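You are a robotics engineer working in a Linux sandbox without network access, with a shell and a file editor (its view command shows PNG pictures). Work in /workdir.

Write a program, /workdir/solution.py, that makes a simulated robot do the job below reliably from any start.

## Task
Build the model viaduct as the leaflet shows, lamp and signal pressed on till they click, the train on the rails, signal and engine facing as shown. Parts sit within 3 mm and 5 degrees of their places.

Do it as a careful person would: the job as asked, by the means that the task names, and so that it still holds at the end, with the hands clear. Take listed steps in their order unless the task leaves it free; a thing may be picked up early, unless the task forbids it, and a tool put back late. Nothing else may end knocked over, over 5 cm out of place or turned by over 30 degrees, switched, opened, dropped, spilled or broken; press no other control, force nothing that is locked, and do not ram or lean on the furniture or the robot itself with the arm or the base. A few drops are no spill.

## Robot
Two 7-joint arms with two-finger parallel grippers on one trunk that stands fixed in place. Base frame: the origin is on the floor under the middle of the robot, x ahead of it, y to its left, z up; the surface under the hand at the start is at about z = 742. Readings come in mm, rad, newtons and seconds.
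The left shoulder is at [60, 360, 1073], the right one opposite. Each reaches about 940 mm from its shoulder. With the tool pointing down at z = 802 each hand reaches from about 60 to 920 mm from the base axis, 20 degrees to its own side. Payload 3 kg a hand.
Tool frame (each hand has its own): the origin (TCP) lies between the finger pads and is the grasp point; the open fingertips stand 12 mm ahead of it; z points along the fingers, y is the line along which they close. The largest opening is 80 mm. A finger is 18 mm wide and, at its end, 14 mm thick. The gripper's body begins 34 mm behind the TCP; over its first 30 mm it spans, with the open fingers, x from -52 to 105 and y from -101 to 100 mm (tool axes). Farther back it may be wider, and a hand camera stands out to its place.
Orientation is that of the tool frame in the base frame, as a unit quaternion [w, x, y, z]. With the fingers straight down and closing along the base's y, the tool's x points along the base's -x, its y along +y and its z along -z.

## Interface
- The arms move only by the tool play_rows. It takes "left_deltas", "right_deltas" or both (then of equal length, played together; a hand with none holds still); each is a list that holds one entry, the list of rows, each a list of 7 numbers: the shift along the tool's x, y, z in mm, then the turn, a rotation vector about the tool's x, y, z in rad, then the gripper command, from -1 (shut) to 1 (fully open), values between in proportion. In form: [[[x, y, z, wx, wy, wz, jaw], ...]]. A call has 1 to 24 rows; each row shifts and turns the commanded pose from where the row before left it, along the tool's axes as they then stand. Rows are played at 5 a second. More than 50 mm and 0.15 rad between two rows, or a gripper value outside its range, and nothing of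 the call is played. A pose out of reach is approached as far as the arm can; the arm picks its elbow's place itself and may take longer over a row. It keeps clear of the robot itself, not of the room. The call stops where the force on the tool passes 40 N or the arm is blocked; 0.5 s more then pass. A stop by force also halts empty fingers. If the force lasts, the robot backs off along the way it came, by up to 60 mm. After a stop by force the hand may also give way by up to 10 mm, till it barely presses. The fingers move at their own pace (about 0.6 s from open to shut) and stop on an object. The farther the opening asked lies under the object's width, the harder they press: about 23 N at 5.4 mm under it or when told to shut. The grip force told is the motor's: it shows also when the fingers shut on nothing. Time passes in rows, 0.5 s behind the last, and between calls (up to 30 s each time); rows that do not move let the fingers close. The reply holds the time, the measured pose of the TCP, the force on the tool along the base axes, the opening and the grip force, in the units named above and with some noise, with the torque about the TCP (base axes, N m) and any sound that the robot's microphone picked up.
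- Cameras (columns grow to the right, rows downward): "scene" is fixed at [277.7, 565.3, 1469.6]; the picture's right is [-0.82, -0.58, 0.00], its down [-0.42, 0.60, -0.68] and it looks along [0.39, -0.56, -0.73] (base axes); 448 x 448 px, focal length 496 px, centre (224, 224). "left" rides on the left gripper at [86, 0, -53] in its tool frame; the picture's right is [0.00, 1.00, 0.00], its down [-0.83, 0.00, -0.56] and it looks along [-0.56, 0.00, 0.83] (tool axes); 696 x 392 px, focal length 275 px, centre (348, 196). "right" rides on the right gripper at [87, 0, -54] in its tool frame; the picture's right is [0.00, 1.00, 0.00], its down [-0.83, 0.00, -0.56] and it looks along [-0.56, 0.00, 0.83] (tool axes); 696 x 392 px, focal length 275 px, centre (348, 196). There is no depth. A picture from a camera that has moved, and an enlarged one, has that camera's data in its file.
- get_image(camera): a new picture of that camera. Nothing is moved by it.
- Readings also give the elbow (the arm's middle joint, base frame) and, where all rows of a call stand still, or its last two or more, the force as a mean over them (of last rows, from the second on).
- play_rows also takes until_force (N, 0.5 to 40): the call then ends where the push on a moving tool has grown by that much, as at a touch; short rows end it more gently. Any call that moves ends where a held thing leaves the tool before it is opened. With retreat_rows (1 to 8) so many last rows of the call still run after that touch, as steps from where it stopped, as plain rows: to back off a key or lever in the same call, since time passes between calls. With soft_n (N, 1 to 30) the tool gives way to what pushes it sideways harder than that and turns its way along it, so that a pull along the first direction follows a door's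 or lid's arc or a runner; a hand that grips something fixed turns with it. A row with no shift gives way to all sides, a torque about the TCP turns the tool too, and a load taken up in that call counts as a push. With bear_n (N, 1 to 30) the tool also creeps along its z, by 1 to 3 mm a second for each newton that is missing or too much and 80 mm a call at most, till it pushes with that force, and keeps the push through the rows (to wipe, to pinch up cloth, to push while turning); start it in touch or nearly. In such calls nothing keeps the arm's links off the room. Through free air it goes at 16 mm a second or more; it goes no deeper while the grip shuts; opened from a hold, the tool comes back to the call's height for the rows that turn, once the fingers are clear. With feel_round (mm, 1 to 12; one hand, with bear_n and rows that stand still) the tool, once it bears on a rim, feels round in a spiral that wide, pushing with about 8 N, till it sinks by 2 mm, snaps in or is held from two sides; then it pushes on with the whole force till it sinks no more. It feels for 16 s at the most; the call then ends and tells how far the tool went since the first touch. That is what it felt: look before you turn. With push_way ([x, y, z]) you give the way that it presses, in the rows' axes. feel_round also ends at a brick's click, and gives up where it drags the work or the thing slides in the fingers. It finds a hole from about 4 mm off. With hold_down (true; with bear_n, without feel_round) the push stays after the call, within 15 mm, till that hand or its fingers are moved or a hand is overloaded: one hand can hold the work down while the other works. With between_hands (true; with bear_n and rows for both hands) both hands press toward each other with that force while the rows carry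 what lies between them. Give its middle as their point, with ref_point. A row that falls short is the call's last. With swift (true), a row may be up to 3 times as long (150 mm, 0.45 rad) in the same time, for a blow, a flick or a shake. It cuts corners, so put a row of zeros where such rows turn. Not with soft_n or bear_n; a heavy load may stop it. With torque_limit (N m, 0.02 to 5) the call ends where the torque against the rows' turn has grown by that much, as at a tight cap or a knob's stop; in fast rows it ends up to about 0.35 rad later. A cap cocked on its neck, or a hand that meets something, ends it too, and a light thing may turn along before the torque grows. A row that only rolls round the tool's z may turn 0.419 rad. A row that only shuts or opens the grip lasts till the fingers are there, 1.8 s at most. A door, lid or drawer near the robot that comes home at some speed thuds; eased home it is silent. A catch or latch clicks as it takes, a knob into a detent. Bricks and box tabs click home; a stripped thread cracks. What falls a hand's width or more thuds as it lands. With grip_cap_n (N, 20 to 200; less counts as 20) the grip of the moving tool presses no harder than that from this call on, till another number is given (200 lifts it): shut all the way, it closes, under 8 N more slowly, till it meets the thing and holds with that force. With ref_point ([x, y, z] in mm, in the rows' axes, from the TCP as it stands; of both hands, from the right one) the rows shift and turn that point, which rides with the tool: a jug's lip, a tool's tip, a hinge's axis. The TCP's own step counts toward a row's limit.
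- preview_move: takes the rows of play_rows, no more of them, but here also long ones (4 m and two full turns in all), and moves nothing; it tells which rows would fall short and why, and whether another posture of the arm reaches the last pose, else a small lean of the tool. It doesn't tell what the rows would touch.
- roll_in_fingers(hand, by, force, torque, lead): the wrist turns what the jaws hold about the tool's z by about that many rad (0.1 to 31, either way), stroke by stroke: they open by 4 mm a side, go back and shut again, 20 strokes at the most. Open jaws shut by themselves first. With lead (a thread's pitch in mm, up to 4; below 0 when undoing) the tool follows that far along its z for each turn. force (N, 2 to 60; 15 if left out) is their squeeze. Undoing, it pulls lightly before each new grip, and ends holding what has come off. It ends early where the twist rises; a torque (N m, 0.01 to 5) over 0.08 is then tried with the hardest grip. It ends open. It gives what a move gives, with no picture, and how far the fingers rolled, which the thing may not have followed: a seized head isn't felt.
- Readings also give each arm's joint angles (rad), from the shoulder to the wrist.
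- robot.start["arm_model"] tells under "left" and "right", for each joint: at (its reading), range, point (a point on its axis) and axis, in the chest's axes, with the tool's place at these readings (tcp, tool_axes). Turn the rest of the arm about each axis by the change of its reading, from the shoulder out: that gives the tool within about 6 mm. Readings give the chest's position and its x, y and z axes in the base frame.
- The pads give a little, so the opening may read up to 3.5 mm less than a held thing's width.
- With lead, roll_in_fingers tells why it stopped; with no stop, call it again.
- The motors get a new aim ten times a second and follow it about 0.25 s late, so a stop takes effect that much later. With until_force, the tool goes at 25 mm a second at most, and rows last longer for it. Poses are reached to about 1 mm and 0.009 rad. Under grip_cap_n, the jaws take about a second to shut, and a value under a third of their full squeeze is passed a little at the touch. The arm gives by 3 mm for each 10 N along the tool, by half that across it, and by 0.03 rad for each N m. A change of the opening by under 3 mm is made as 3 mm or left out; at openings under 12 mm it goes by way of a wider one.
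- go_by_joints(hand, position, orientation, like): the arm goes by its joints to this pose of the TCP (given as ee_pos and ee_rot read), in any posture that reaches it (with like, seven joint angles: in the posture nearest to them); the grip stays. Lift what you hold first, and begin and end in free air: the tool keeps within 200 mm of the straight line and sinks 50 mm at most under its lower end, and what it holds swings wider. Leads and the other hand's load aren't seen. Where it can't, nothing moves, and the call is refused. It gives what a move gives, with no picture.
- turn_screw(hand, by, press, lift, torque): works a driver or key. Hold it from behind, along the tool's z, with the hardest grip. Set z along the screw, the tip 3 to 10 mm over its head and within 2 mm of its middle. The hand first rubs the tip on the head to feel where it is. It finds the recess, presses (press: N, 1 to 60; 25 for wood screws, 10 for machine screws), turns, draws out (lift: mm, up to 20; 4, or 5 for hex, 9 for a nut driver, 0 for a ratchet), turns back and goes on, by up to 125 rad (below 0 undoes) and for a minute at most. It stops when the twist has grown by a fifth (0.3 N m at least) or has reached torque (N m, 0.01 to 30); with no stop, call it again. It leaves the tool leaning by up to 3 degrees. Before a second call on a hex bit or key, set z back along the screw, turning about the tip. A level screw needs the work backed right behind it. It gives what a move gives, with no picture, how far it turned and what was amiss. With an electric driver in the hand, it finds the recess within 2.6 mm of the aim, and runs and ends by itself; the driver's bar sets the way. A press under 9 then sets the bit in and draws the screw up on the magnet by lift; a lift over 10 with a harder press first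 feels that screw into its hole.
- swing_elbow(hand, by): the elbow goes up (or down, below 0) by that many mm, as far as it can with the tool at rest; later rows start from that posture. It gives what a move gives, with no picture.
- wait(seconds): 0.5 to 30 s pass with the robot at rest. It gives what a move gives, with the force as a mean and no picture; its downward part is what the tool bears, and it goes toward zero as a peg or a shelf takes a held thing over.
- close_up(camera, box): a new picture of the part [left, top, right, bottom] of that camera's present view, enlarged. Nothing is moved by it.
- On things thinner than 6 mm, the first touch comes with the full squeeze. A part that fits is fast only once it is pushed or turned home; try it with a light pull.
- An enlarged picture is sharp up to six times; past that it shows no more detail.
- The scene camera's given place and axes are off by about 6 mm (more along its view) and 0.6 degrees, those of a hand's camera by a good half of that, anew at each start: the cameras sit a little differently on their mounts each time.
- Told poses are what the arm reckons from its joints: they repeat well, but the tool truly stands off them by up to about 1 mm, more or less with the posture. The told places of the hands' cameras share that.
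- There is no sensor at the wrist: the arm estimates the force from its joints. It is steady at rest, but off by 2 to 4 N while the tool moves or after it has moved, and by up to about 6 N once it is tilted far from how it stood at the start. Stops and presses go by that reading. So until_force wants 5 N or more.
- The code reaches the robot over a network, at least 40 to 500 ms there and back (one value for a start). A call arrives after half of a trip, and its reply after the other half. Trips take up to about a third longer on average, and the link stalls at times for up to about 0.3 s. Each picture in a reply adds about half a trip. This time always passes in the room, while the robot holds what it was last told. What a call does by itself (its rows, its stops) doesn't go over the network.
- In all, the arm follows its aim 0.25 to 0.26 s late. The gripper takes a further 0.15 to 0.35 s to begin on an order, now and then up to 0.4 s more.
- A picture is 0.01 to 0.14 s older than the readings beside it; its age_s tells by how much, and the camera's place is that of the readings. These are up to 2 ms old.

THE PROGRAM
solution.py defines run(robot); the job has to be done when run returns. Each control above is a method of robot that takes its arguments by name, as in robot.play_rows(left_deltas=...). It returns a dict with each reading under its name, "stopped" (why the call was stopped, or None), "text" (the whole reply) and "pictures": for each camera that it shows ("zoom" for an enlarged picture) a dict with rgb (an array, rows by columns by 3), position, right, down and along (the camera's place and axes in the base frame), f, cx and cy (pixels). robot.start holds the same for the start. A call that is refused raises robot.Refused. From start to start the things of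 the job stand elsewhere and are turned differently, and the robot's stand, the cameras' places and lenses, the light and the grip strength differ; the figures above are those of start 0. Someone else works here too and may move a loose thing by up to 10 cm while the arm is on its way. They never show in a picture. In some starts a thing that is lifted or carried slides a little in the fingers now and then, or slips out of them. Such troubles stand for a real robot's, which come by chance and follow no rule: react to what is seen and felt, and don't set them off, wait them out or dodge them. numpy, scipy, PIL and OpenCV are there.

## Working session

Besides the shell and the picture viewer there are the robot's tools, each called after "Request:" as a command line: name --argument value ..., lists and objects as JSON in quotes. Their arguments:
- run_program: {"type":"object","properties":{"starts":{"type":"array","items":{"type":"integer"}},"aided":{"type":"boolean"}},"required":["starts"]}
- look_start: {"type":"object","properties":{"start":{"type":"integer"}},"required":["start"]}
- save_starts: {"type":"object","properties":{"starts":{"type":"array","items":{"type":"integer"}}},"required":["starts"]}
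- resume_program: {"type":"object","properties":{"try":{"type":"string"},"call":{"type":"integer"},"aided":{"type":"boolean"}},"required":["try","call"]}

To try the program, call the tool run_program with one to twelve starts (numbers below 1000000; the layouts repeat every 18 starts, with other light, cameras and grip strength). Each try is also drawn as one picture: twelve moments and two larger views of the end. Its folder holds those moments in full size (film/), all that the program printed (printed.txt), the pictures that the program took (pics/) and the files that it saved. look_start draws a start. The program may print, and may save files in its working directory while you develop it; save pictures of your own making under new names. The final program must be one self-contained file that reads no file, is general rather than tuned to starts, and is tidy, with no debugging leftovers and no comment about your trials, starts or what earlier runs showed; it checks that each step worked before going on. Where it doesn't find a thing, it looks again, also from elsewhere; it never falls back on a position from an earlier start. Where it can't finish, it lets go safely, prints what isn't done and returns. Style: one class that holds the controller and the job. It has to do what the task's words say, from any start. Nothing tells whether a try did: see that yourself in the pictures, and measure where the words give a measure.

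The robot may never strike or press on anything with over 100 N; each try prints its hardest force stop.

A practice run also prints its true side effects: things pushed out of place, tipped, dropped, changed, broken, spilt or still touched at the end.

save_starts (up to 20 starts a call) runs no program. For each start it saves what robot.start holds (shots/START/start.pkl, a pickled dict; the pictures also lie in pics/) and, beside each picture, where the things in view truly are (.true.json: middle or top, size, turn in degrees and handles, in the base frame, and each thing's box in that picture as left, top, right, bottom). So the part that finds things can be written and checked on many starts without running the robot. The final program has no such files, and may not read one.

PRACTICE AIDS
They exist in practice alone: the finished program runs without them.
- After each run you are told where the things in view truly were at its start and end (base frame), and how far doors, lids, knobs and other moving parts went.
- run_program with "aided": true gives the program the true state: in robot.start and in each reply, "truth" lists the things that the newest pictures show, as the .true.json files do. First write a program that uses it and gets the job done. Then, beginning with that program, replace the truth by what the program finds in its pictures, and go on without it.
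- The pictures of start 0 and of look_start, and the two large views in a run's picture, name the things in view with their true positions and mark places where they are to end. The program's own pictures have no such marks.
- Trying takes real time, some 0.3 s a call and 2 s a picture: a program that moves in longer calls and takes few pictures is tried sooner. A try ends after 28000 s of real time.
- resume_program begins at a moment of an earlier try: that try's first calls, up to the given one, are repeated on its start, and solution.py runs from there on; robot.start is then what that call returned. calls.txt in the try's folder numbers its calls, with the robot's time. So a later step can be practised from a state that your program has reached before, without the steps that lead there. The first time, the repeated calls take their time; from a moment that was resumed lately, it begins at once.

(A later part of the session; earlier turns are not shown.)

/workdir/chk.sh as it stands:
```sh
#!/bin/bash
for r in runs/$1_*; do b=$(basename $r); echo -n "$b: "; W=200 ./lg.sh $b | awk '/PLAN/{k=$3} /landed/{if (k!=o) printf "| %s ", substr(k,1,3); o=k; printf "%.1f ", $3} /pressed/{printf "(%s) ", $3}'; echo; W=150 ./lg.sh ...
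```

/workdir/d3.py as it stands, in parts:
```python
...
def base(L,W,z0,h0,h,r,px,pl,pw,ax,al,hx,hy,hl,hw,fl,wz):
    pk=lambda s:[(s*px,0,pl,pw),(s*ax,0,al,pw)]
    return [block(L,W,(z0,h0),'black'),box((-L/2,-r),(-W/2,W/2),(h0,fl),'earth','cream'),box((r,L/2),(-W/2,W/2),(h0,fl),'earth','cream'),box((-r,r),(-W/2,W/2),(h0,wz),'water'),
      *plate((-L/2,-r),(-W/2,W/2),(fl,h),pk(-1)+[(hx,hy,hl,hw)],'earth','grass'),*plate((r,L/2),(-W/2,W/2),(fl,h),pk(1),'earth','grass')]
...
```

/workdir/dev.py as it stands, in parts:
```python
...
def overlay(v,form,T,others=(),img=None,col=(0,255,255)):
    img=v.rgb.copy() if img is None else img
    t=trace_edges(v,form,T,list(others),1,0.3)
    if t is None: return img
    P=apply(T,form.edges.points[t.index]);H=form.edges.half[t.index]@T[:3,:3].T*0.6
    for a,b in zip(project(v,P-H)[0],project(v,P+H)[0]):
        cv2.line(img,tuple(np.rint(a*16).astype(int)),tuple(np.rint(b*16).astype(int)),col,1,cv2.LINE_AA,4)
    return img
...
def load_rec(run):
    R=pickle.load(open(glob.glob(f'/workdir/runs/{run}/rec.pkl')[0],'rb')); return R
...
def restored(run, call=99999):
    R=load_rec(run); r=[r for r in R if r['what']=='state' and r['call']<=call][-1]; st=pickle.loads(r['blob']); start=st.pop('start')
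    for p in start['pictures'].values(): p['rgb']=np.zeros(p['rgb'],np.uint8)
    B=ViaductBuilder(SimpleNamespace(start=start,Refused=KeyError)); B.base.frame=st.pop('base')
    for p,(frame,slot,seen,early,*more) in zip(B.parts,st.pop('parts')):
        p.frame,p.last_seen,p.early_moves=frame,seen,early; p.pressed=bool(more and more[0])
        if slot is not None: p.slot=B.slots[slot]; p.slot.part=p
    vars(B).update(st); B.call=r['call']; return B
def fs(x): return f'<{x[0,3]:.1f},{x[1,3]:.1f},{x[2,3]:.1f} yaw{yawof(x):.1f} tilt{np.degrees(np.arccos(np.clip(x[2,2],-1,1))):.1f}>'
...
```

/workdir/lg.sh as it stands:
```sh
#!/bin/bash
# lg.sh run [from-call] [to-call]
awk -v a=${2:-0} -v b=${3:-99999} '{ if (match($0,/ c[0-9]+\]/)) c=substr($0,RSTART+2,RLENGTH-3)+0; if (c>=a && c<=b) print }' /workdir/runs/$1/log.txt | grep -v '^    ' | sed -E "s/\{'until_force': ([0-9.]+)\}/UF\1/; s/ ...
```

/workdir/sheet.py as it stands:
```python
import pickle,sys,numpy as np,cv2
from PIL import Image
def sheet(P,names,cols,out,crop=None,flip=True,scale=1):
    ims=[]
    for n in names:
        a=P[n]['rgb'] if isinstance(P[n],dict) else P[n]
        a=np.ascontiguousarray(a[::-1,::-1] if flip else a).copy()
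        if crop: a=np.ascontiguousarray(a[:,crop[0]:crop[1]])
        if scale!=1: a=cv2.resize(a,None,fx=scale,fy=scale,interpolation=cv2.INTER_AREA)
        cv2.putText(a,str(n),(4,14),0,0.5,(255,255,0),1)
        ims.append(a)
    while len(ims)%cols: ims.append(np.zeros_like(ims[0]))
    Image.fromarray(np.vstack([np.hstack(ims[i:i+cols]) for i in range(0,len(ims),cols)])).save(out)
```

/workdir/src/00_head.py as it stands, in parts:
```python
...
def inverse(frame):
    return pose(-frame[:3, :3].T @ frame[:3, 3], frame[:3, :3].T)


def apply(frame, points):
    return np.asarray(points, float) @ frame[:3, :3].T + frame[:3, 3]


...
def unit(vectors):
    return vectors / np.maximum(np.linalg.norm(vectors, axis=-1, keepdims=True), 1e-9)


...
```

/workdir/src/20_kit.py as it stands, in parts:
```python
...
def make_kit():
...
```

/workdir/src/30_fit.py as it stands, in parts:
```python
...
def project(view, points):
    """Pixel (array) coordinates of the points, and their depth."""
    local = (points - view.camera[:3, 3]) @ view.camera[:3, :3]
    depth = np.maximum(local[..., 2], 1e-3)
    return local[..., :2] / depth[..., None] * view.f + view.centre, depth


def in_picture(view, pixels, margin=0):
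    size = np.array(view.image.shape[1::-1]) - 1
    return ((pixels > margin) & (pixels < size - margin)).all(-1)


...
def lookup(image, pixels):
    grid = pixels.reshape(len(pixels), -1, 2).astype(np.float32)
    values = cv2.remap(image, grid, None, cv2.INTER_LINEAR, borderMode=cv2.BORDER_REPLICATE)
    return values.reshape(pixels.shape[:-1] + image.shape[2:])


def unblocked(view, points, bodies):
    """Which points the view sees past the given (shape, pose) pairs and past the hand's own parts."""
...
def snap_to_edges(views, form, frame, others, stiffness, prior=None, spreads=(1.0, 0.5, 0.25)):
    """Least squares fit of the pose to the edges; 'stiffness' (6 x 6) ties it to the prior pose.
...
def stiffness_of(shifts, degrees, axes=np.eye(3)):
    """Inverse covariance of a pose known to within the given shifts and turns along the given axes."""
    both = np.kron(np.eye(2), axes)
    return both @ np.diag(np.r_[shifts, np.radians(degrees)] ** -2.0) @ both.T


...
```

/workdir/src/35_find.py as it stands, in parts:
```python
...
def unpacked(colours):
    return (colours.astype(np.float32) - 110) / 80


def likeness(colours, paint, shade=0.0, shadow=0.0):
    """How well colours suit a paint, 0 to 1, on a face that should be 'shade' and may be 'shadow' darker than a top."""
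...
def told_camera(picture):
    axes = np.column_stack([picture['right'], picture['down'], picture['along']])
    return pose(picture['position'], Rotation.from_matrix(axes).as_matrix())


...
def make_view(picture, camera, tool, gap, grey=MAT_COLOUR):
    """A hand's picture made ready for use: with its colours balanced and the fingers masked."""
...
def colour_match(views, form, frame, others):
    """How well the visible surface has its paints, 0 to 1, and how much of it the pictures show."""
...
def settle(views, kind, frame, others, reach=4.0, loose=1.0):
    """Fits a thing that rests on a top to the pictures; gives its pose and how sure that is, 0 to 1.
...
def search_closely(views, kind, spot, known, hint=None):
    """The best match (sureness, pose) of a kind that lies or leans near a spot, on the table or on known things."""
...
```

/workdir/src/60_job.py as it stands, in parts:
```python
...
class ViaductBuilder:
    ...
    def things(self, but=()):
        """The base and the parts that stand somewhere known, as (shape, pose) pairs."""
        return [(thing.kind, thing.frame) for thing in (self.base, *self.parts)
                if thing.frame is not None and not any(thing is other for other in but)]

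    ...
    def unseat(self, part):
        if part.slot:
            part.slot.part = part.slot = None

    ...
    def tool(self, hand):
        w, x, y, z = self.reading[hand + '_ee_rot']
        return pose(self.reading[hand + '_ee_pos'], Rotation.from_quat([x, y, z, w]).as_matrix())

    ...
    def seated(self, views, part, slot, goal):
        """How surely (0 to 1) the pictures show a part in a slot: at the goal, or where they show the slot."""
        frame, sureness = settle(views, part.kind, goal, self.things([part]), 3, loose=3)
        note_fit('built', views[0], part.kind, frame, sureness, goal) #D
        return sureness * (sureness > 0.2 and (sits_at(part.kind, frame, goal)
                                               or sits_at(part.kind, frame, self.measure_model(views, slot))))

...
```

```bash
cd /workdir && python build.py && sed -n 1570,1680p final_057.py; sed -n 1808,1840p final_057.py; sed -n 1868,1893p final_057.py
```

```text
2794 lines
class ViaductBuilder:
    """Finds the kit's parts and builds them in. A step that goes amiss raises RuntimeError and is tried anew."""

    def __init__(self, robot):
        self.robot = robot
        self.setbacks = (RuntimeError, ValueError, IndexError, robot.Refused)
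        self.reading = start = robot.start
        self.kit = make_kit()
        chest = pose(start['chest position'], np.array(start['chest axes']).T)
        self.arms = {hand: make_arm(start['arm_model'][hand], chest) for hand in HANDS}
        self.aim = {hand: self.tool(hand) for hand in HANDS}
        self.opening = dict.fromkeys(HANDS, 80.0)
        self.mount = {hand: inverse(self.tool(hand)) @ told_camera(start['pictures'][hand]) for hand in HANDS}
        self.mount_error = {hand: pose() for hand in HANDS}
        self.grey = dict.fromkeys(HANDS, MAT_COLOUR)
        self.parked = dict.fromkeys(HANDS, False)
        self.load = {}
        self.phantoms = []
        self.hints = []
        self.mishaps = Counter()
        self.random = np.random.default_rng(0)
        self.clicked = self.inspected = False
        self.model_support = 1.0
        self.mat = None
        self.fixtures = np.zeros((0, 3))
        self.base = SimpleNamespace(kind=self.kit['base'], frame=None, slot=None)
        self.parts = [SimpleNamespace(kind=self.kit[name], frame=None, slot=None, last_seen=None,
                                      vain_searches=0, early_moves=0, berth=0.0, pressed=False)
                      for name, _, _ in STEPS]
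        self.slots = [SimpleNamespace(number=number, kind=self.kit[name], place=pose(at, turn(Z, heading)), part=None)
                      for number, (name, at, heading) in enumerate(STEPS)]

    # ------------------------------------------------------------ what stands where

    def things(self, but=()):
        """The base and the parts that stand somewhere known, as (shape, pose) pairs."""
        return [(thing.kind, thing.frame) for thing in (self.base, *self.parts)
                if thing.frame is not None and not any(thing is other for other in but)]

    def cloud(self, but=()):
        return np.vstack([self.fixtures, *(apply(frame, kind.skin) for kind, frame in self.things(but))])

    def built(self):
        return [slot for slot in self.slots if slot.part]

    def members(self, but=None):
        """The base and the built parts, but for one slot's, as (shape, pose on the base) pairs."""
        return [(self.base.kind, pose())] + [(slot.kind, slot.place) for slot in self.built() if slot is not but]

    def loose(self, kind=None):
        return [part for part in self.parts
                if not part.slot and part.frame is not None and (kind is None or part.kind is kind)]

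    def lost(self):
        return [part for part in self.parts
                if part.frame is None and all(part is not load.part for load in self.load.values())]

    def missed(self):
        """The lost parts that are searched for at once; the search for the others waits till they are needed."""
        return [part for part in self.lost() if part.last_seen is not None and part.vain_searches < 3]

    def on_model(self, point):
        return (np.abs(apply(inverse(self.base.frame), point)) < (*self.base.kind.high[:2], 160)).all()

    def lose(self, part):
        """Notes that a part is not where it was thought to be."""
        self.unseat(part)
        part.last_seen, part.frame, part.vain_searches = apply(part.frame, part.kind.centre), None, 0

    def doubt(self, part):
        """As lose, for a part that may never have been where it was thought to be."""
        self.lose(part)
        self.phantoms.append((part.kind, part.last_seen))

    def enter(self, part, slot):
        slot.part, part.slot, part.frame = part, slot, self.base.frame @ slot.place

    def unseat(self, part):
        if part.slot:
            part.slot.part = part.slot = None

    def move_model(self, frame):
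        self.base.frame = frame
        for slot in self.built():
            slot.part.frame = frame @ slot.place

    # ------------------------------------------------------------ moving

    def tool(self, hand):
        w, x, y, z = self.reading[hand + '_ee_rot']
        return pose(self.reading[hand + '_ee_pos'], Rotation.from_quat([x, y, z, w]).as_matrix())

    def gap(self, hand):
        return self.reading[hand + '_finger_gap']

    def deltas(self, hand, way):
        """The robot's argument for the rows that lead from each pose of a way to the next."""
        jaw = self.opening[hand] / 40 - 1
        rows = [[*twist_between(pose(), inverse(a) @ b).tolist(), jaw] for a, b in zip(way, way[1:])]
        return {hand + '_deltas': [rows]}

    def gets_through(self, hand, poses):
        """Whether the arm, from the posture that it has, can follow the poses."""
        way = [self.aim[hand], *poses[::-1 - len(poses) // 24][::-1]]
        with suppress(self.robot.Refused):
            return 'every row is in reach' in self.robot.preview_move(**self.deltas(hand, way))['text']
        return False

    def play(self, hand, poses, **options):
        """Moves the tool through the poses, a row each; gives the reason if it was stopped on the way."""
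        self.parked[hand] = False
    def park(self, hand):
        if not self.parked[hand]:
            target = pose((380, 480 * SIDE[hand], 1060), turn(Y, 180))
            self.travel(hand, target)
            if self.wound_up(hand) > 0.45:
                self.straighten(hand, target)
            self.parked[hand] = True

    # ------------------------------------------------------------ looking

    def look(self, hand, points=None, zoom=1.0):
        """A picture from a hand's camera: its middle enlarged by the zoom, or enlarged to just show the points."""
        full = self.robot.start['pictures'][hand]
        size = np.array(full['rgb'].shape[1::-1], float)
        middle = size / 2
        if points is not None:
            camera = self.tool(hand) @ self.mount[hand] @ self.mount_error[hand]
            pixels = project(SimpleNamespace(camera=camera, f=full['f'], centre=middle), points)[0].clip(0, size)
            zoom = np.clip(min(size / (np.ptp(pixels, axis=0) + 50)), 1, 3.5)
            middle = ((pixels.min(0) + pixels.max(0)) / 2).clip(size / 2 / zoom, size - size / 2 / zoom)
        if zoom > 1.1:
            frame = np.r_[middle - size / 2 / zoom, middle + size / 2 / zoom].clip(0, np.r_[size, size])
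            picture = self.robot.close_up(camera=hand, box=frame.tolist())['pictures']['zoom']
        else:
            picture = self.robot.get_image(camera=hand)['pictures'][hand]
        camera = told_camera(picture)
        held = self.load.get(hand)
        gap = held.width if held else self.gap(hand)
        tool = camera @ inverse(self.mount[hand])
        view = make_view(picture, camera @ self.mount_error[hand], tool, gap, self.grey[hand])
        return view

    def views_from(self, hand, spots, zoom, most=6):

    def sweep(self, hand, swing=0):
        """Pictures from above of the hand's half of the mat, in a near and a far row."""
        near, right, far, left = self.mat
        ys = (right + left) / 2 + SIDE[hand] * np.array([0.04, 0.25, 0.46]) * (left - right)
        spots = [((near + 55, y, TABLE_Z), swing, 14, 400) for y in ys]
        spots += [((far - 70, y, TABLE_Z), swing + 180, 5, 420) for y in ys[::-1]]
        return self.views_from(hand, spots, 1.7)

    def calibrate_camera(self, hand):
        """Learns from looks at the base how the camera sits on its mount; gives the slanted and the upright looks."""
        for swing in (0, 20, -20):
            spots = [(self.base.frame[:3, 3], SIDE[hand] * heading + swing, slant, distance)
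                     for heading, slant, distance in ((0, 34, 330), (-70, 34, 300), (-20, 15, 280), (50, 45, 290))]
            slanted, above = self.views_from(hand, spots, 1.6), self.sweep(hand, swing)
            error, frame, misfit = calibrate(slanted + above, self.base.kind, self.base.frame, (14, 7, 3))
            if misfit < 1.6:
                self.mount_error[hand] = error
                self.grey[hand] = np.median([view.grey for view in above or slanted], axis=0)
                for view in slanted + above:
                    view.camera = view.camera @ error
                self.base.frame = right_way_round(slanted, self.base.kind, frame)
                return slanted, above
            self.find_bench()
        raise RuntimeError('the base cannot be measured')
```

Request:
run_program --starts '[127]'

```text
start 127: the program ran to its end; ended at 1376 s after 612 calls; force stops 0; side effects: none; picture: runs/059_start127/film.png
truly, at the start (base frame, mm): scenic river base middle [620.0, -82.0, 750.0], turned -86.0 degrees; tall brick abutment middle [733.0, 180.0, 789.0], turned -156.0 degrees; brick pier middle [729.0, 275.0, 771.0], turned 61.0 degrees; long brick parapet middle [565.0, -341.0, 751.0], turned -89.0 degrees; tall brick abutment middle [659.0, 207.0, 789.0], turned -148.0 degrees; brick pier middle [624.0, 104.0, 771.0], turned 24.0 degrees; long brick parapet middle [629.0, -335.0, 751.0], turned -85.0 degrees; brick arch middle [473.0, 259.0, 761.0], turned -29.0 degrees; brick arch middle [488.0, 166.0, 762.0], turned 42.0 degrees; brick arch middle [587.0, 210.0, 762.0], turned -86.0 degrees; viaduct deck middle [463.0, -63.0, 752.0], turned -68.0 degrees; railway track middle [514.0, -323.0, 748.0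], turned -85.0 degrees; model steam engine middle [710.0, -389.0, 762.0], turned -139.0 degrees; model coal wagon middle [688.0, -317.0, 756.0], turned -170.0 degrees; model lineside hut middle [734.0, 35.0, 757.0], turned -25.0 degrees; model lamp post middle [781.0, -419.0, 748.0], turned -71.0 degrees
truly, at the end (base frame, mm): scenic river base middle [620.0, -82.0, 750.0], turned -86.0 degrees; tall brick abutment middle [627.0, -188.0, 799.0], turned -86.0 degrees; brick pier middle [619.0, -48.0, 781.0], turned -87.0 degrees; long brick parapet middle [600.0, -84.0, 860.0], turned 93.0 degrees; tall brick abutment middle [614.0, 23.0, 799.0], turned 93.0 degrees; brick pier middle [623.0, -117.0, 781.0], turned 93.0 degrees; long brick parapet middle [643.0, -82.0, 860.0], turned -87.0 degrees; brick arch middle [621.0, -82.0, 826.0], turned -86.0 degrees; brick arch middle [617.0, -13.0, 826.0], turned 94.0 degrees; brick arch middle [625.0, -153.0, 826.0], turned -86.0 degrees; viaduct deck middle [622.0, -83.0, 852.0], turned -87.0 degrees; railway track middle [622.0, -83.0, 858.0], turned -87.0 degrees; model steam engine middle [624.0, -118.0, 881.0], turned -87.0 degrees; model coal wagon middle [620.0, -48.0, 875.0], turned 93.0 degrees; model lineside hut middle [572.0, -16.0, 767.0], turned -87.0 degrees; model lamp post middle [637.0, 21.0, 881.0], turned 93.0 degrees
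```

```bash
cd /workdir; ./chk.sh 059; grep -n "def measure_model" -B22 -A42 final_057.py; grep -n "def line_up" -A28 final_057.py;  grep -n "def build_in" -A30 final_057.py; sed -n 274,290p final_057.py; sed -n 636,650p final_057.py
```

```text
059_start127: | abu 1.0 0.4 | pie 0.4 0.1 | hut 0.9 | arc -0.5 0.1 0.3 | dec -0.3 | tra -0.1 2.1 -0.1 | par -0.1 2.7 -0.0 0.3 2.9 -0.1 | lam 2.0 (True) | sig 2.8 (True) | wag 0.0 | eng 0.1 
[c77] MISHAP the abutment has shifted in the fingers
[c124] MISHAP the abutment slipped out of the fingers
[c138] closely abutment [ 627.1 -179. 836.1] 4 [0.0, 0.7] <619.0,-140.4,759.2 yaw-99.8 tilt0.3>
[c223] MISHAP the hut slipped out of the fingers
[c338] MISHAP the deck slipped out of the fingers
2089-        for reaches in ((4,), (12, 4), (30, 10, 4)):
2090-            frame = guess
2091-            for reach in reaches:
2092-                frame = slide_to_edges(views, whole, frame, others, level_moves(whole, reach), reach)
2093-            frame, support, _ = snap_to_edges(views, whole, frame, others, leeway, spreads=(1.2, 0.6))
2094-            fits.append((frame, support - 0.05 * len(fits)))
2095-            if support > 0.8:
2096-                break
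2097-        return max(fits, key=lambda fit: fit[1])
2098-
2099-    def find_model(self):
2100-        """Looks for the model from high up, all round the place where it was."""
2101-        kind, before = self.base.kind, self.base.frame
2102-        spots = [(before[:3, 3], heading, 16, 440) for heading in (0, 70, -70)]
2103-        views = self.views_from('left' if before[1, 3] > 0 else 'right', spots, 1.3, 2)
2104-        area = area_about(before[:3, 3], 270)
2105-        found = search(views, cache(partial(plan_layer, views, area)), area, kind, kind.rests[:1], [], count=2)
2106-        guesses = [before] + [frame @ pose(rotation=turn(Z, 180 * (frame[:3, 0] @ before[:3, 0] < 0)))
2107-                              for _, _, frame in found]
2108-        frame, self.model_support = max((self.fit_model(views, guess) for guess in guesses), key=lambda fit: fit[1])
2109-        self.move_model(frame)
2110-
2111:    def measure_model(self, views, slot):
2112-        """Updates the model's pose; gives the slot's pose as told by the parts next to it."""
2113-        frame, self.model_support = self.fit_model(views, self.base.frame, slot)
2114-        if self.model_support < POOR_SUPPORT:
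2115-            raise RuntimeError('the model is not where it was')
2116-        self.move_model(frame)
2117-        supports, others = [], [(part.kind, part.frame) for part in self.loose()]
2118-        for form, place in self.members(slot):
2119-            if place[2, 3] + form.high[2] > slot.place[2, 3] - 25:
2120-                supports.append((form, place))
2121-            else:
2122-                others.append((form, frame @ place))
2123-        leeway = stiffness_of((0.7, 0.7, 0.5), (0.3, 0.3, 0.5))
2124-        site, support, _ = snap_to_edges(views, assembly(supports), frame, others, leeway, spreads=(0.6, 0.3, 0.2))
2125-        return site @ slot.place
2126-
2127-    # ------------------------------------------------------------ planning
2128-
2129-    def cloud_at_turn(self, slot, part):
2130-        """What will stand about the part when the slot's turn has come."""
2131-        earlier = [other for other in self.slots[:slot.number] if not other.part]
2132-        used = [other for other in self.parts if not other.slot and other.kind is not slot.kind
2133-                and any(other.kind is step.kind for step in earlier)]
2134-        return np.vstack([self.cloud([part, *used]),
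2135-                          *(apply(self.base.frame @ step.place, step.kind.skin) for step in earlier)])
2136-
2137-    def free_spots(self, kind, cloud, aside=False):
2138-        """Level spots, on the mat or before it, with much room about them, the best first: in the middle, or aside."""
2139-        near, right, far, left = self.mat
2140-        spots = [np.array([x, y, TABLE_Z - 2 * (x < near)])
2141-                 for x in np.arange(near - 115, far - 40, 25) for y in range(-330, 331, 30)
2142-                 if (abs(x - near) > kind.radius or kind.radius > 70)
2143-                 and right + 40 < y < left - 70 - kind.radius and 375 < x < 720]
2144-        cloud = cloud[::5]
2145-
2146-        def worth(spot):
2147-            room = (np.linalg.norm(cloud[:, :2] - spot[:2], axis=1) - 0.9 * (cloud[:, 2] - TABLE_Z).clip(0, 80)).min()
2148-            detour = np.hypot(spot[0] - 500, abs(spot[1]) - 250 * aside)
2149-            return min(room, 50 + kind.radius) - (0.3 if aside else 0.12) * detour
2150-
2151-        chosen = []
2152-        for spot in sorted(spots, key=worth, reverse=True):
2153-            if all(np.linalg.norm(spot - other) > (50 if kind.name in POSTS else 90) for other in chosen):
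2479:    def line_up(self, hand, slot, twin, views, height):
2480-        """Brings the held part to a height over its slot; gives the poses of the part and the tool that seat it."""
2481-        load = self.load[hand]
2482-        goal = self.base.frame @ slot.place @ twin
2483-        for leeway in (2.5, 2.5, 3.2, 4):
2484-            target = shifted(goal @ inverse(load.offset), height * Z)
2485-            if angle_between(target, self.aim[hand]) > 6:
2486-                self.rise(hand, 20)
2487-                self.go(hand, shifted(target, 12 * Z))
2488-            self.move(hand, shifted(target, max(0, self.aim[hand][2, 3] - target[2, 3] - 8) * Z), target)
2489-            around = [apply(goal, slot.kind.corners) + 25 * spread for spread in (X, Y, -X, -Y, -Z)]
2490-            view = self.look_at_load(hand, around)
2491-            held = view.tool @ load.offset
2492-            goal = self.measure_model([*views, view], slot) @ twin
2493-            if slot.kind.name == 'lamp':
2494-                goal = upright_like(goal, held)
2495-            miss = apply(shifted(goal, height * Z), slot.kind.corners) - apply(held, slot.kind.corners)
2496-            if np.linalg.norm(miss * (1, 1, 0.5), axis=1).max() < leeway:
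2497-                return goal, goal @ inverse(held) @ self.aim[hand]
2498-        raise RuntimeError(f'the {slot.kind.name} will not line up')
2499-
2500-    def land(self, hand, target, height, force=7, step=1.5, depth=2.5, slack=3):
2501-        """Lowers the held part from a height at which it is clear of the model; gives how high it comes to rest."""
2502-        if self.aim[hand][2, 3] < target[2, 3] + height - 3:
2503-            self.rise(hand, target[2, 3] + height - self.aim[hand][2, 3])
2504-        self.move(hand, shifted(target, (height - 1.5) * Z))
2505-        self.feel_toward(hand, shifted(target, -depth * Z), force, step, slack)
2506-        return self.tool(hand)[2, 3] - target[2, 3]
2507-
2555:    def build_in(self, hand, slot, twin):
2556-        """Carries the held part to its slot, seats it and lets go."""
2557-        load, cloud = self.load[hand], self.cloud()
2558-        goal = self.base.frame @ slot.place @ twin
2559-        clear = (rise for rise in range(11, 60, 2) if gap_between(slot.kind, shifted(goal, rise * Z), cloud, 4) >= 4)
2560-        height = next(clear, 60)
2561-        over = shifted(goal @ inverse(load.offset), (height + 18) * Z)
2562-        self.go(hand, next((tool for tool in self.outlooks(hand, slot, over) if self.way_to(hand, tool, 10)), over))
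2563-        views = [self.look_at_load(hand, [apply(goal, 1.5 * slot.kind.corners) - 40 * Z])]
2564-        self.go(hand, shifted(self.measure_model(views, slot) @ twin @ inverse(load.offset), (height + 12) * Z))
2565-        for _ in range(3):
2566-            goal, target = self.line_up(hand, slot, twin, views, height)
2567-            if self.seat(hand, slot, target, height):
2568-                load.part.pressed = slot.kind.name in POSTS
2569-                return self.check_built_in(self.release(hand), slot, load.part, goal)
2570-            self.rise(hand, height)
2571-        raise RuntimeError(f'the {slot.kind.name} does not go in')
2572-
2573-    def press_down(self, hand, inward, most=np.inf):
2574-        """Presses harder and harder, leaning a little inward, till there is a click or the tool sinks by 'most' mm."""
2575-        touch, start, lean = self.tool(hand)[:3, 3], self.aim[hand], np.zeros(3)
2576-        for depth in range(4, 30, 3):
2577-            sunk = touch[2] - self.tool(hand)[2, 3]
2578-            if self.clicked or sunk > most or np.linalg.norm(self.reading[hand + '_force']) > 33:
2579-                break
2580-            lean += 0.7 * (touch + 0.4 * inward - self.tool(hand)[:3, 3]) * (1, 1, 0) + 0.4 * inward
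2581-            lean /= max(1, np.linalg.norm(lean) / (0.4 * depth))
2582-            self.feel_toward(hand, shifted(start, lean - depth * Z), 25, 1.2)
2583-        self.play(hand, line(self.aim[hand], at_height(start, self.tool(hand)[2, 3] - 0.5), 4))
2584-        return self.clicked
2585-
def sits_at(kind, frame, goal):
    """Whether a part sits at a pose, or at one that looks the same; a long part's ends are hard to see."""
    if kind.name == 'lamp':
        goal = upright_like(goal, frame)
    miss = apply(inverse(goal) @ frame, kind.centre) - kind.centre
    near = np.linalg.norm(miss * (0.4 if kind.radius > 70 else 1, 1, 1)) < 2.7
    return near and min(angle_between(frame, goal @ twin) for twin in kind.symmetry) < 4.5


def nearest_twin(kind, goal, frame):
    """Of the poses in which a part looks as it does at the goal, the one nearest to a given pose."""
    return min((goal @ twin for twin in kind.symmetry), key=partial(angle_between, frame))


# ---------------------------------------------------------------- the kit
# Each part's origin is the middle of its underside; x runs along the viaduct and z up.

    return frame, support, information


def stiffness_of(shifts, degrees, axes=np.eye(3)):
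    """Inverse covariance of a pose known to within the given shifts and turns along the given axes."""
    both = np.kron(np.eye(2), axes)
    return both @ np.diag(np.r_[shifts, np.radians(degrees)] ** -2.0) @ both.T


def sureness_of(support, colour, showing=1.0):
    """How sure a fit is, 0 to 1, from the share of its edges that were found, its colours, and how much of it shows."""
    return support ** 2 * colour ** 0.5 * min(1.0, 0.4 + showing)


def fit_in_hand(view, kind, frame, others, reach):
```

```bash
cd /workdir && cat > d73.py <<'E'
from dev import *
B=restored('059_start127')
def pv(n,hand='right',gap=34,run='057_start127'):
    f=glob.glob(f'runs/{run}/pics/{n:03d}_*.json')[0]; p=json.load(open(f)); p['rgb']=np.array(Image.open(f[:-5]+'.png').convert('RGB'))
    cam=told_camera(p); v=make_view(p,cam@B.mount_error[hand],cam@inverse(B.mount[hand]),gap,B.grey[hand]); v.rgb=p['rgb']; return v
wag=[p for p in B.parts if p.kind.name=='wagon'][0]; eng=[p for p in B.parts if p.kind.name=='engine'][0]
for p in (wag,eng): B.unseat(p); p.frame=None
K=wag.kind
def detail(views,kind,T,others):
    out=[]
    for v in views:
        own,sup,_=snap_to_edges([v],kind,T,others,stiffness_of((1,1,.5),(.5,.5,1)),spreads=(.8,.4)); out.append((sup,*colour_match([v],kind,own,others)))
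    return np.array(out).T
if __name__=='__main__':
    print(B.grey, fs(B.base.frame)); ims={}
    for ns in ((566,568,570,574),(822,825,828,830),(578,580,582,585),(605,607,609,612),(728,731,733,735),(750,752,754,756)):
        V=[pv(n) for n in ns]
        # spot = where optical axes meet
        A=sum(np.eye(3)-np.outer(v.camera[:3,2],v.camera[:3,2]) for v in V); b=sum((np.eye(3)-np.outer(v.camera[:3,2],v.camera[:3,2]))@v.camera[:3,3] for v in V); spot=np.linalg.solve(A,b)
        s,T=search_closely(V,K,spot,B.things()); print(ns,'spot',spot,'sure %.2f'%s,None if T is None else fs(T))
        if T is not None:
            print(detail(V,K,T,B.things()))
            for n,v in list(zip(ns,V))[:2]: ims[str(n)]=overlay(v,K,T,B.things())
        slot=B.slots[-2]; goal=B.base.frame@slot.place
        if spot[2]>820: print('  seated',B.seated(V,wag,slot,goal))
    sheet(ims,list(ims),2,'v/fit.png')
E
python d73.py
```

```text
{'left': array([4.77, 0.07, 0.02], dtype=float32), 'right': array([4.75, 0.06, 0.02], dtype=float32)} <621.6,-82.6,742.4 yaw-86.6 tilt0.6>
(566, 568, 570, 574) spot [461.88 -58.29 755.11] sure 0.20 <453.8,-59.6,739.7 yaw106.6 tilt1.4>
[[0.6  0.48 0.52 0.53]
 [0.25 0.79 0.64 0.82]
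 [1.   1.   1.   1.  ]]
(822, 825, 828, 830) spot [456.05 -58.21 755.09] sure 0.33 <439.7,-63.9,752.3 yaw-73.4 tilt90.1>
[[0.65 0.66 0.52 0.66]
 [0.57 0.7  0.65 0.81]
 [1.   1.   1.   1.  ]]
(578, 580, 582, 585) spot [604.11 -83.98 876.89] sure 0.36 <617.0,-53.3,859.3 yaw93.7 tilt1.2>
[[0.64 0.81 0.76 0.87]
 [0.27 0.26 0.52 0.64]
 [0.99 1.   1.   1.  ]]
  seated 0.29241545485978737
(605, 607, 609, 612) spot [616.02 -46.18 875.82] sure 0.39 <616.5,-84.7,861.0 yaw93.8 tilt4.3>
[[0.76 0.91 0.7  0.75]
 [0.16 0.66 0.24 0.53]
 [1.   1.   1.   1.  ]]
  seated 0.0
(728, 731, 733, 735) spot [610.5  -18.43 886.6 ] sure 0.33 <623.0,-52.2,861.3 yaw93.6 tilt1.7>
[[0.51 0.66 0.71 0.93]
 [0.63 0.24 0.23 0.61]
 [1.   1.   1.   1.  ]]
  seated 0.0
(750, 752, 754, 756) spot [616.14 -20.04 875.5 ] sure 0.35 <622.8,-52.7,860.6 yaw93.0 tilt2.5>
[[0.67 0.7  0.91 0.67]
 [0.25 0.23 0.63 0.5 ]
 [1.   1.   1.   1.  ]]
  seated 0.0
```

View /workdir/v/fit.png

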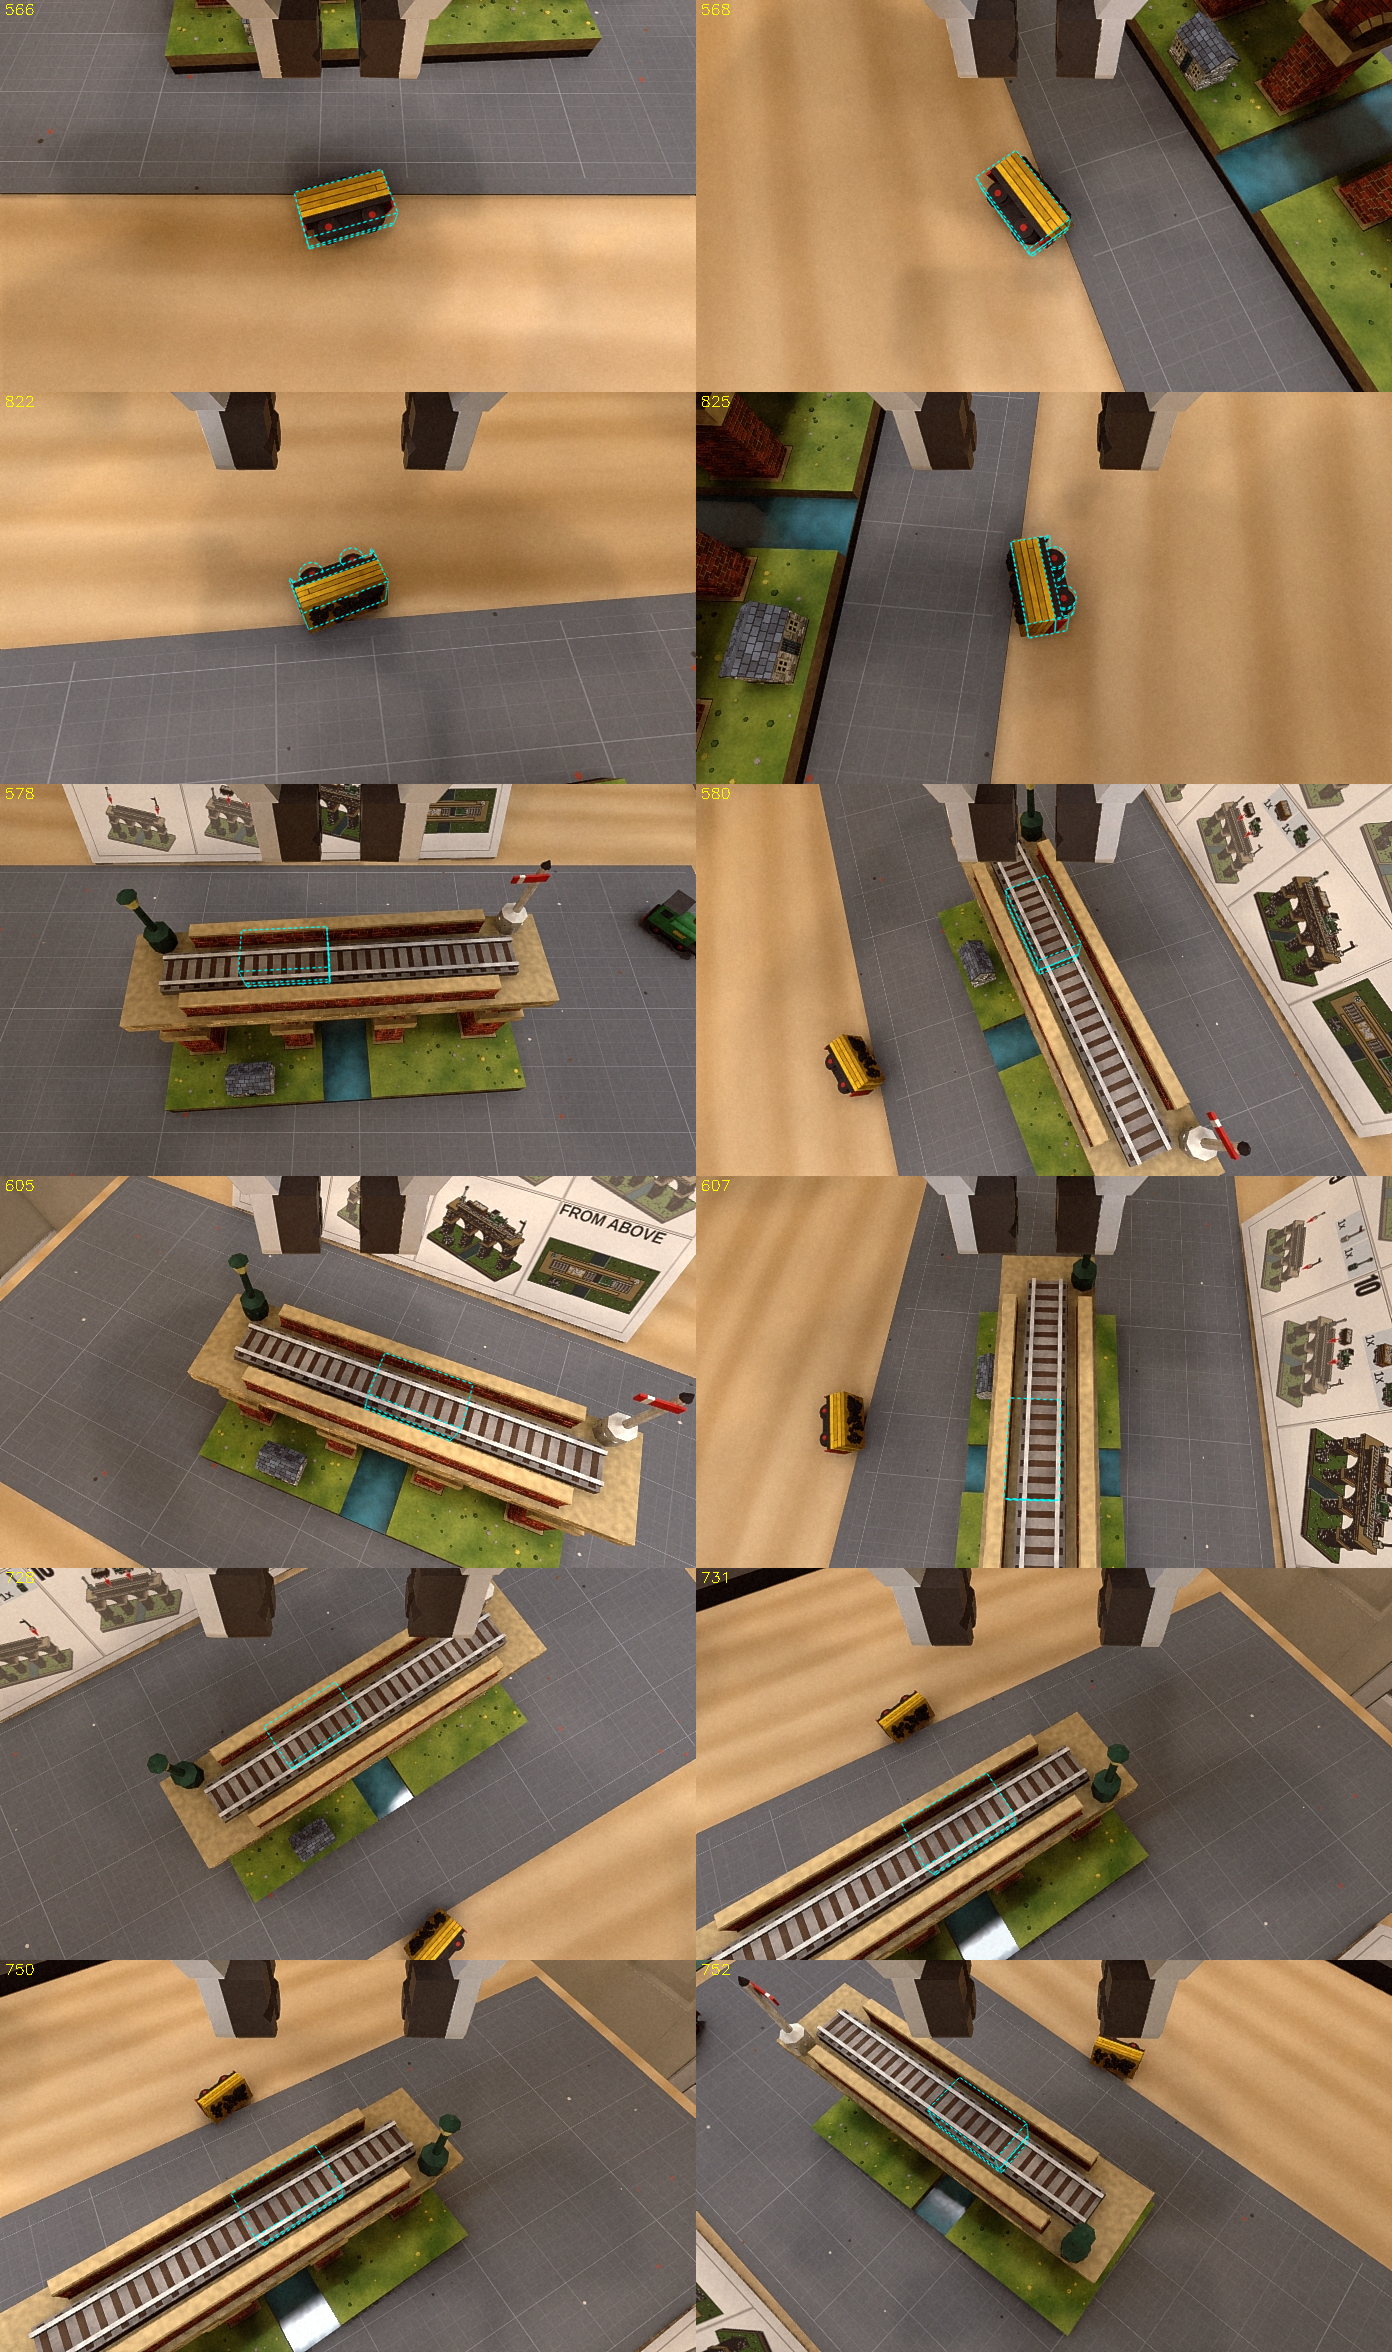

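```bash
cd /workdir && cat > d74.py <<'E'
from dev import *
import multiprocessing as mp
KIT=make_kit(); K=KIT['wagon']
def yshare(view,frame,others=()):
    form=K; pick=slice(1200)
    P,N=apply(frame,form.faces.points[pick]),form.faces.normals[pick]@frame[:3,:3].T
    px=project(view,P)[0]; seen=((unit(view.camera[:3,3]-P)*N).sum(1)>.25)&(form.faces.paints[pick]=='load')&in_picture(view,px,2)
    seen[seen]=unblocked(view,P[seen],list(others))
    if seen.sum()<5: return None
    shade=.3*(1-N[seen,2].clip(0)); shadow=(1-np.linalg.norm(P[seen]-view.tool[:3,3],axis=1)/200).clip(0)
    c=unpacked(lookup(view.colours,px[seen]))
    return likeness(c,'yellow',shade,shadow).mean(),np.percentile(c[:,2],75),np.percentile(c[:,2],90),view.f/np.linalg.norm(view.camera[:3,3]-frame[:3,3])
def work(d):
    run=d.split('/')[-1]
    try: R=load_rec(run)
    except Exception: return []
    out=[]; W=[r for r in R if r['what']=='world']; 
    if not W: return []
    views={r['n']:r for r in R if r['what']=='view'}
    try: B=restored(run)
    except Exception: return []
    def V(n):
        r=views[n]; rgb=cv2.imdecode(r['jpg'],1); return make_view(dict(rgb=rgb,f=r['f'],cx=r['cx'],cy=r['cy']),r['camera'],r['tool'],r['gap'],B.grey[r['hand']])
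    for r in R:
        if r.get('name')=='wagon' and 'frame' in r and r['sure']>.5:
            y=yshare(V(r['n']),r['frame'])
            if y: out.append((run,r['what'],r['n'],*y))
    T=dict((n,f) for n,f in W[0]['parts']).get('wagon')
    if T is not None:
        for n in range(1,21):
            if n in views:
                v=V(n)
                if in_picture(v,project(v,apply(T,K.corners))[0],5).all():
                    fr,s=settle([v],K,T,[])
                    y=yshare(v,fr)
                    if y and s>.4: out.append((run,'survey',n,*y))
    if B.slots[-1].part:
        goal=B.base.frame@B.slots[-2].place
        first=min([r['n'] for r in R if r.get('name')=='wagon' and 'frame' in r and r['n']>max([q['n'] for q in R if q.get('name')=='signal' and 'frame' in q],default=0)],default=None)
        for tag,ns in(('seated',sorted(views)[-4:]),('empty',range(first-4,first) if first else ())):
            for n in ns:
                v=V(n)
                if in_picture(v,project(v,apply(goal,K.corners))[0],5).all():
                    y=yshare(v,goal)
                    if y: out.append((run,tag,n,*y))
    return out
if __name__=='__main__':
    ds=[d for b in ('043','044','045','046','047','049','051','056','059') for d in sorted(glob.glob(f'runs/{b}_*'))]
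    with mp.Pool(min(6,os.cpu_count())) as p: res=sum(p.map(work,ds),[])
    pickle.dump(res,open('v/ysh.pkl','wb')); print(len(ds),len(res))
    for tag in sorted({r[1] for r in res}):
        a=np.array([r[3:] for r in res if r[1]==tag]); print(tag,len(a),'yl',np.percentile(a[:,0],[0,2,10,50,90,98,100]),'p75',np.percentile(a[:,1],[0,2,10,50,90,98,100]),'p90',np.percentile(a[:,2],[0,2,10,50,90,98,100]))
E
nproc; free -g | head -2; time python d74.py
```

```text
2
               total        used        free      shared  buff/cache   available
Mem:               3           0           3           0           0           3
27 304
built 56 yl [0.39 0.41 0.44 0.47 0.51 0.53 0.53] p75 [0.95 0.98 1.02 1.05 1.15 1.15 1.2 ] p90 [1.1  1.11 1.13 1.18 1.24 1.26 1.28]
empty 9 yl [0.04 0.04 0.05 0.46 0.5  0.51 0.51] p75 [0.32 0.33 0.34 1.04 1.09 1.11 1.12] p90 [0.34 0.35 0.37 1.17 1.2  1.2  1.2 ]
load 63 yl [0.17 0.18 0.21 0.25 0.43 0.48 0.52] p75 [0.45 0.49 0.56 0.68 0.97 1.05 1.15] p90 [0.76 0.78 0.86 0.95 1.15 1.2  1.23]
loose 25 yl [0.25 0.33 0.43 0.46 0.48 0.52 0.52] p75 [0.68 0.85 1.09 1.14 1.19 1.22 1.23] p90 [0.86 0.99 1.17 1.21 1.26 1.28 1.29]
seated 54 yl [0.33 0.37 0.42 0.48 0.55 0.57 0.58] p75 [0.89 0.92 0.98 1.05 1.12 1.19 1.2 ] p90 [1.05 1.08 1.12 1.17 1.23 1.25 1.26]
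survey 97 yl [0.3  0.35 0.42 0.49 0.56 0.58 0.61] p75 [0.7  0.8  0.84 0.9  0.96 1.   1.02] p90 [0.78 0.91 0.96 1.02 1.09 1.12 1.14]
real	0m25.252s
user	0m44.341s
sys	0m1.426s
```

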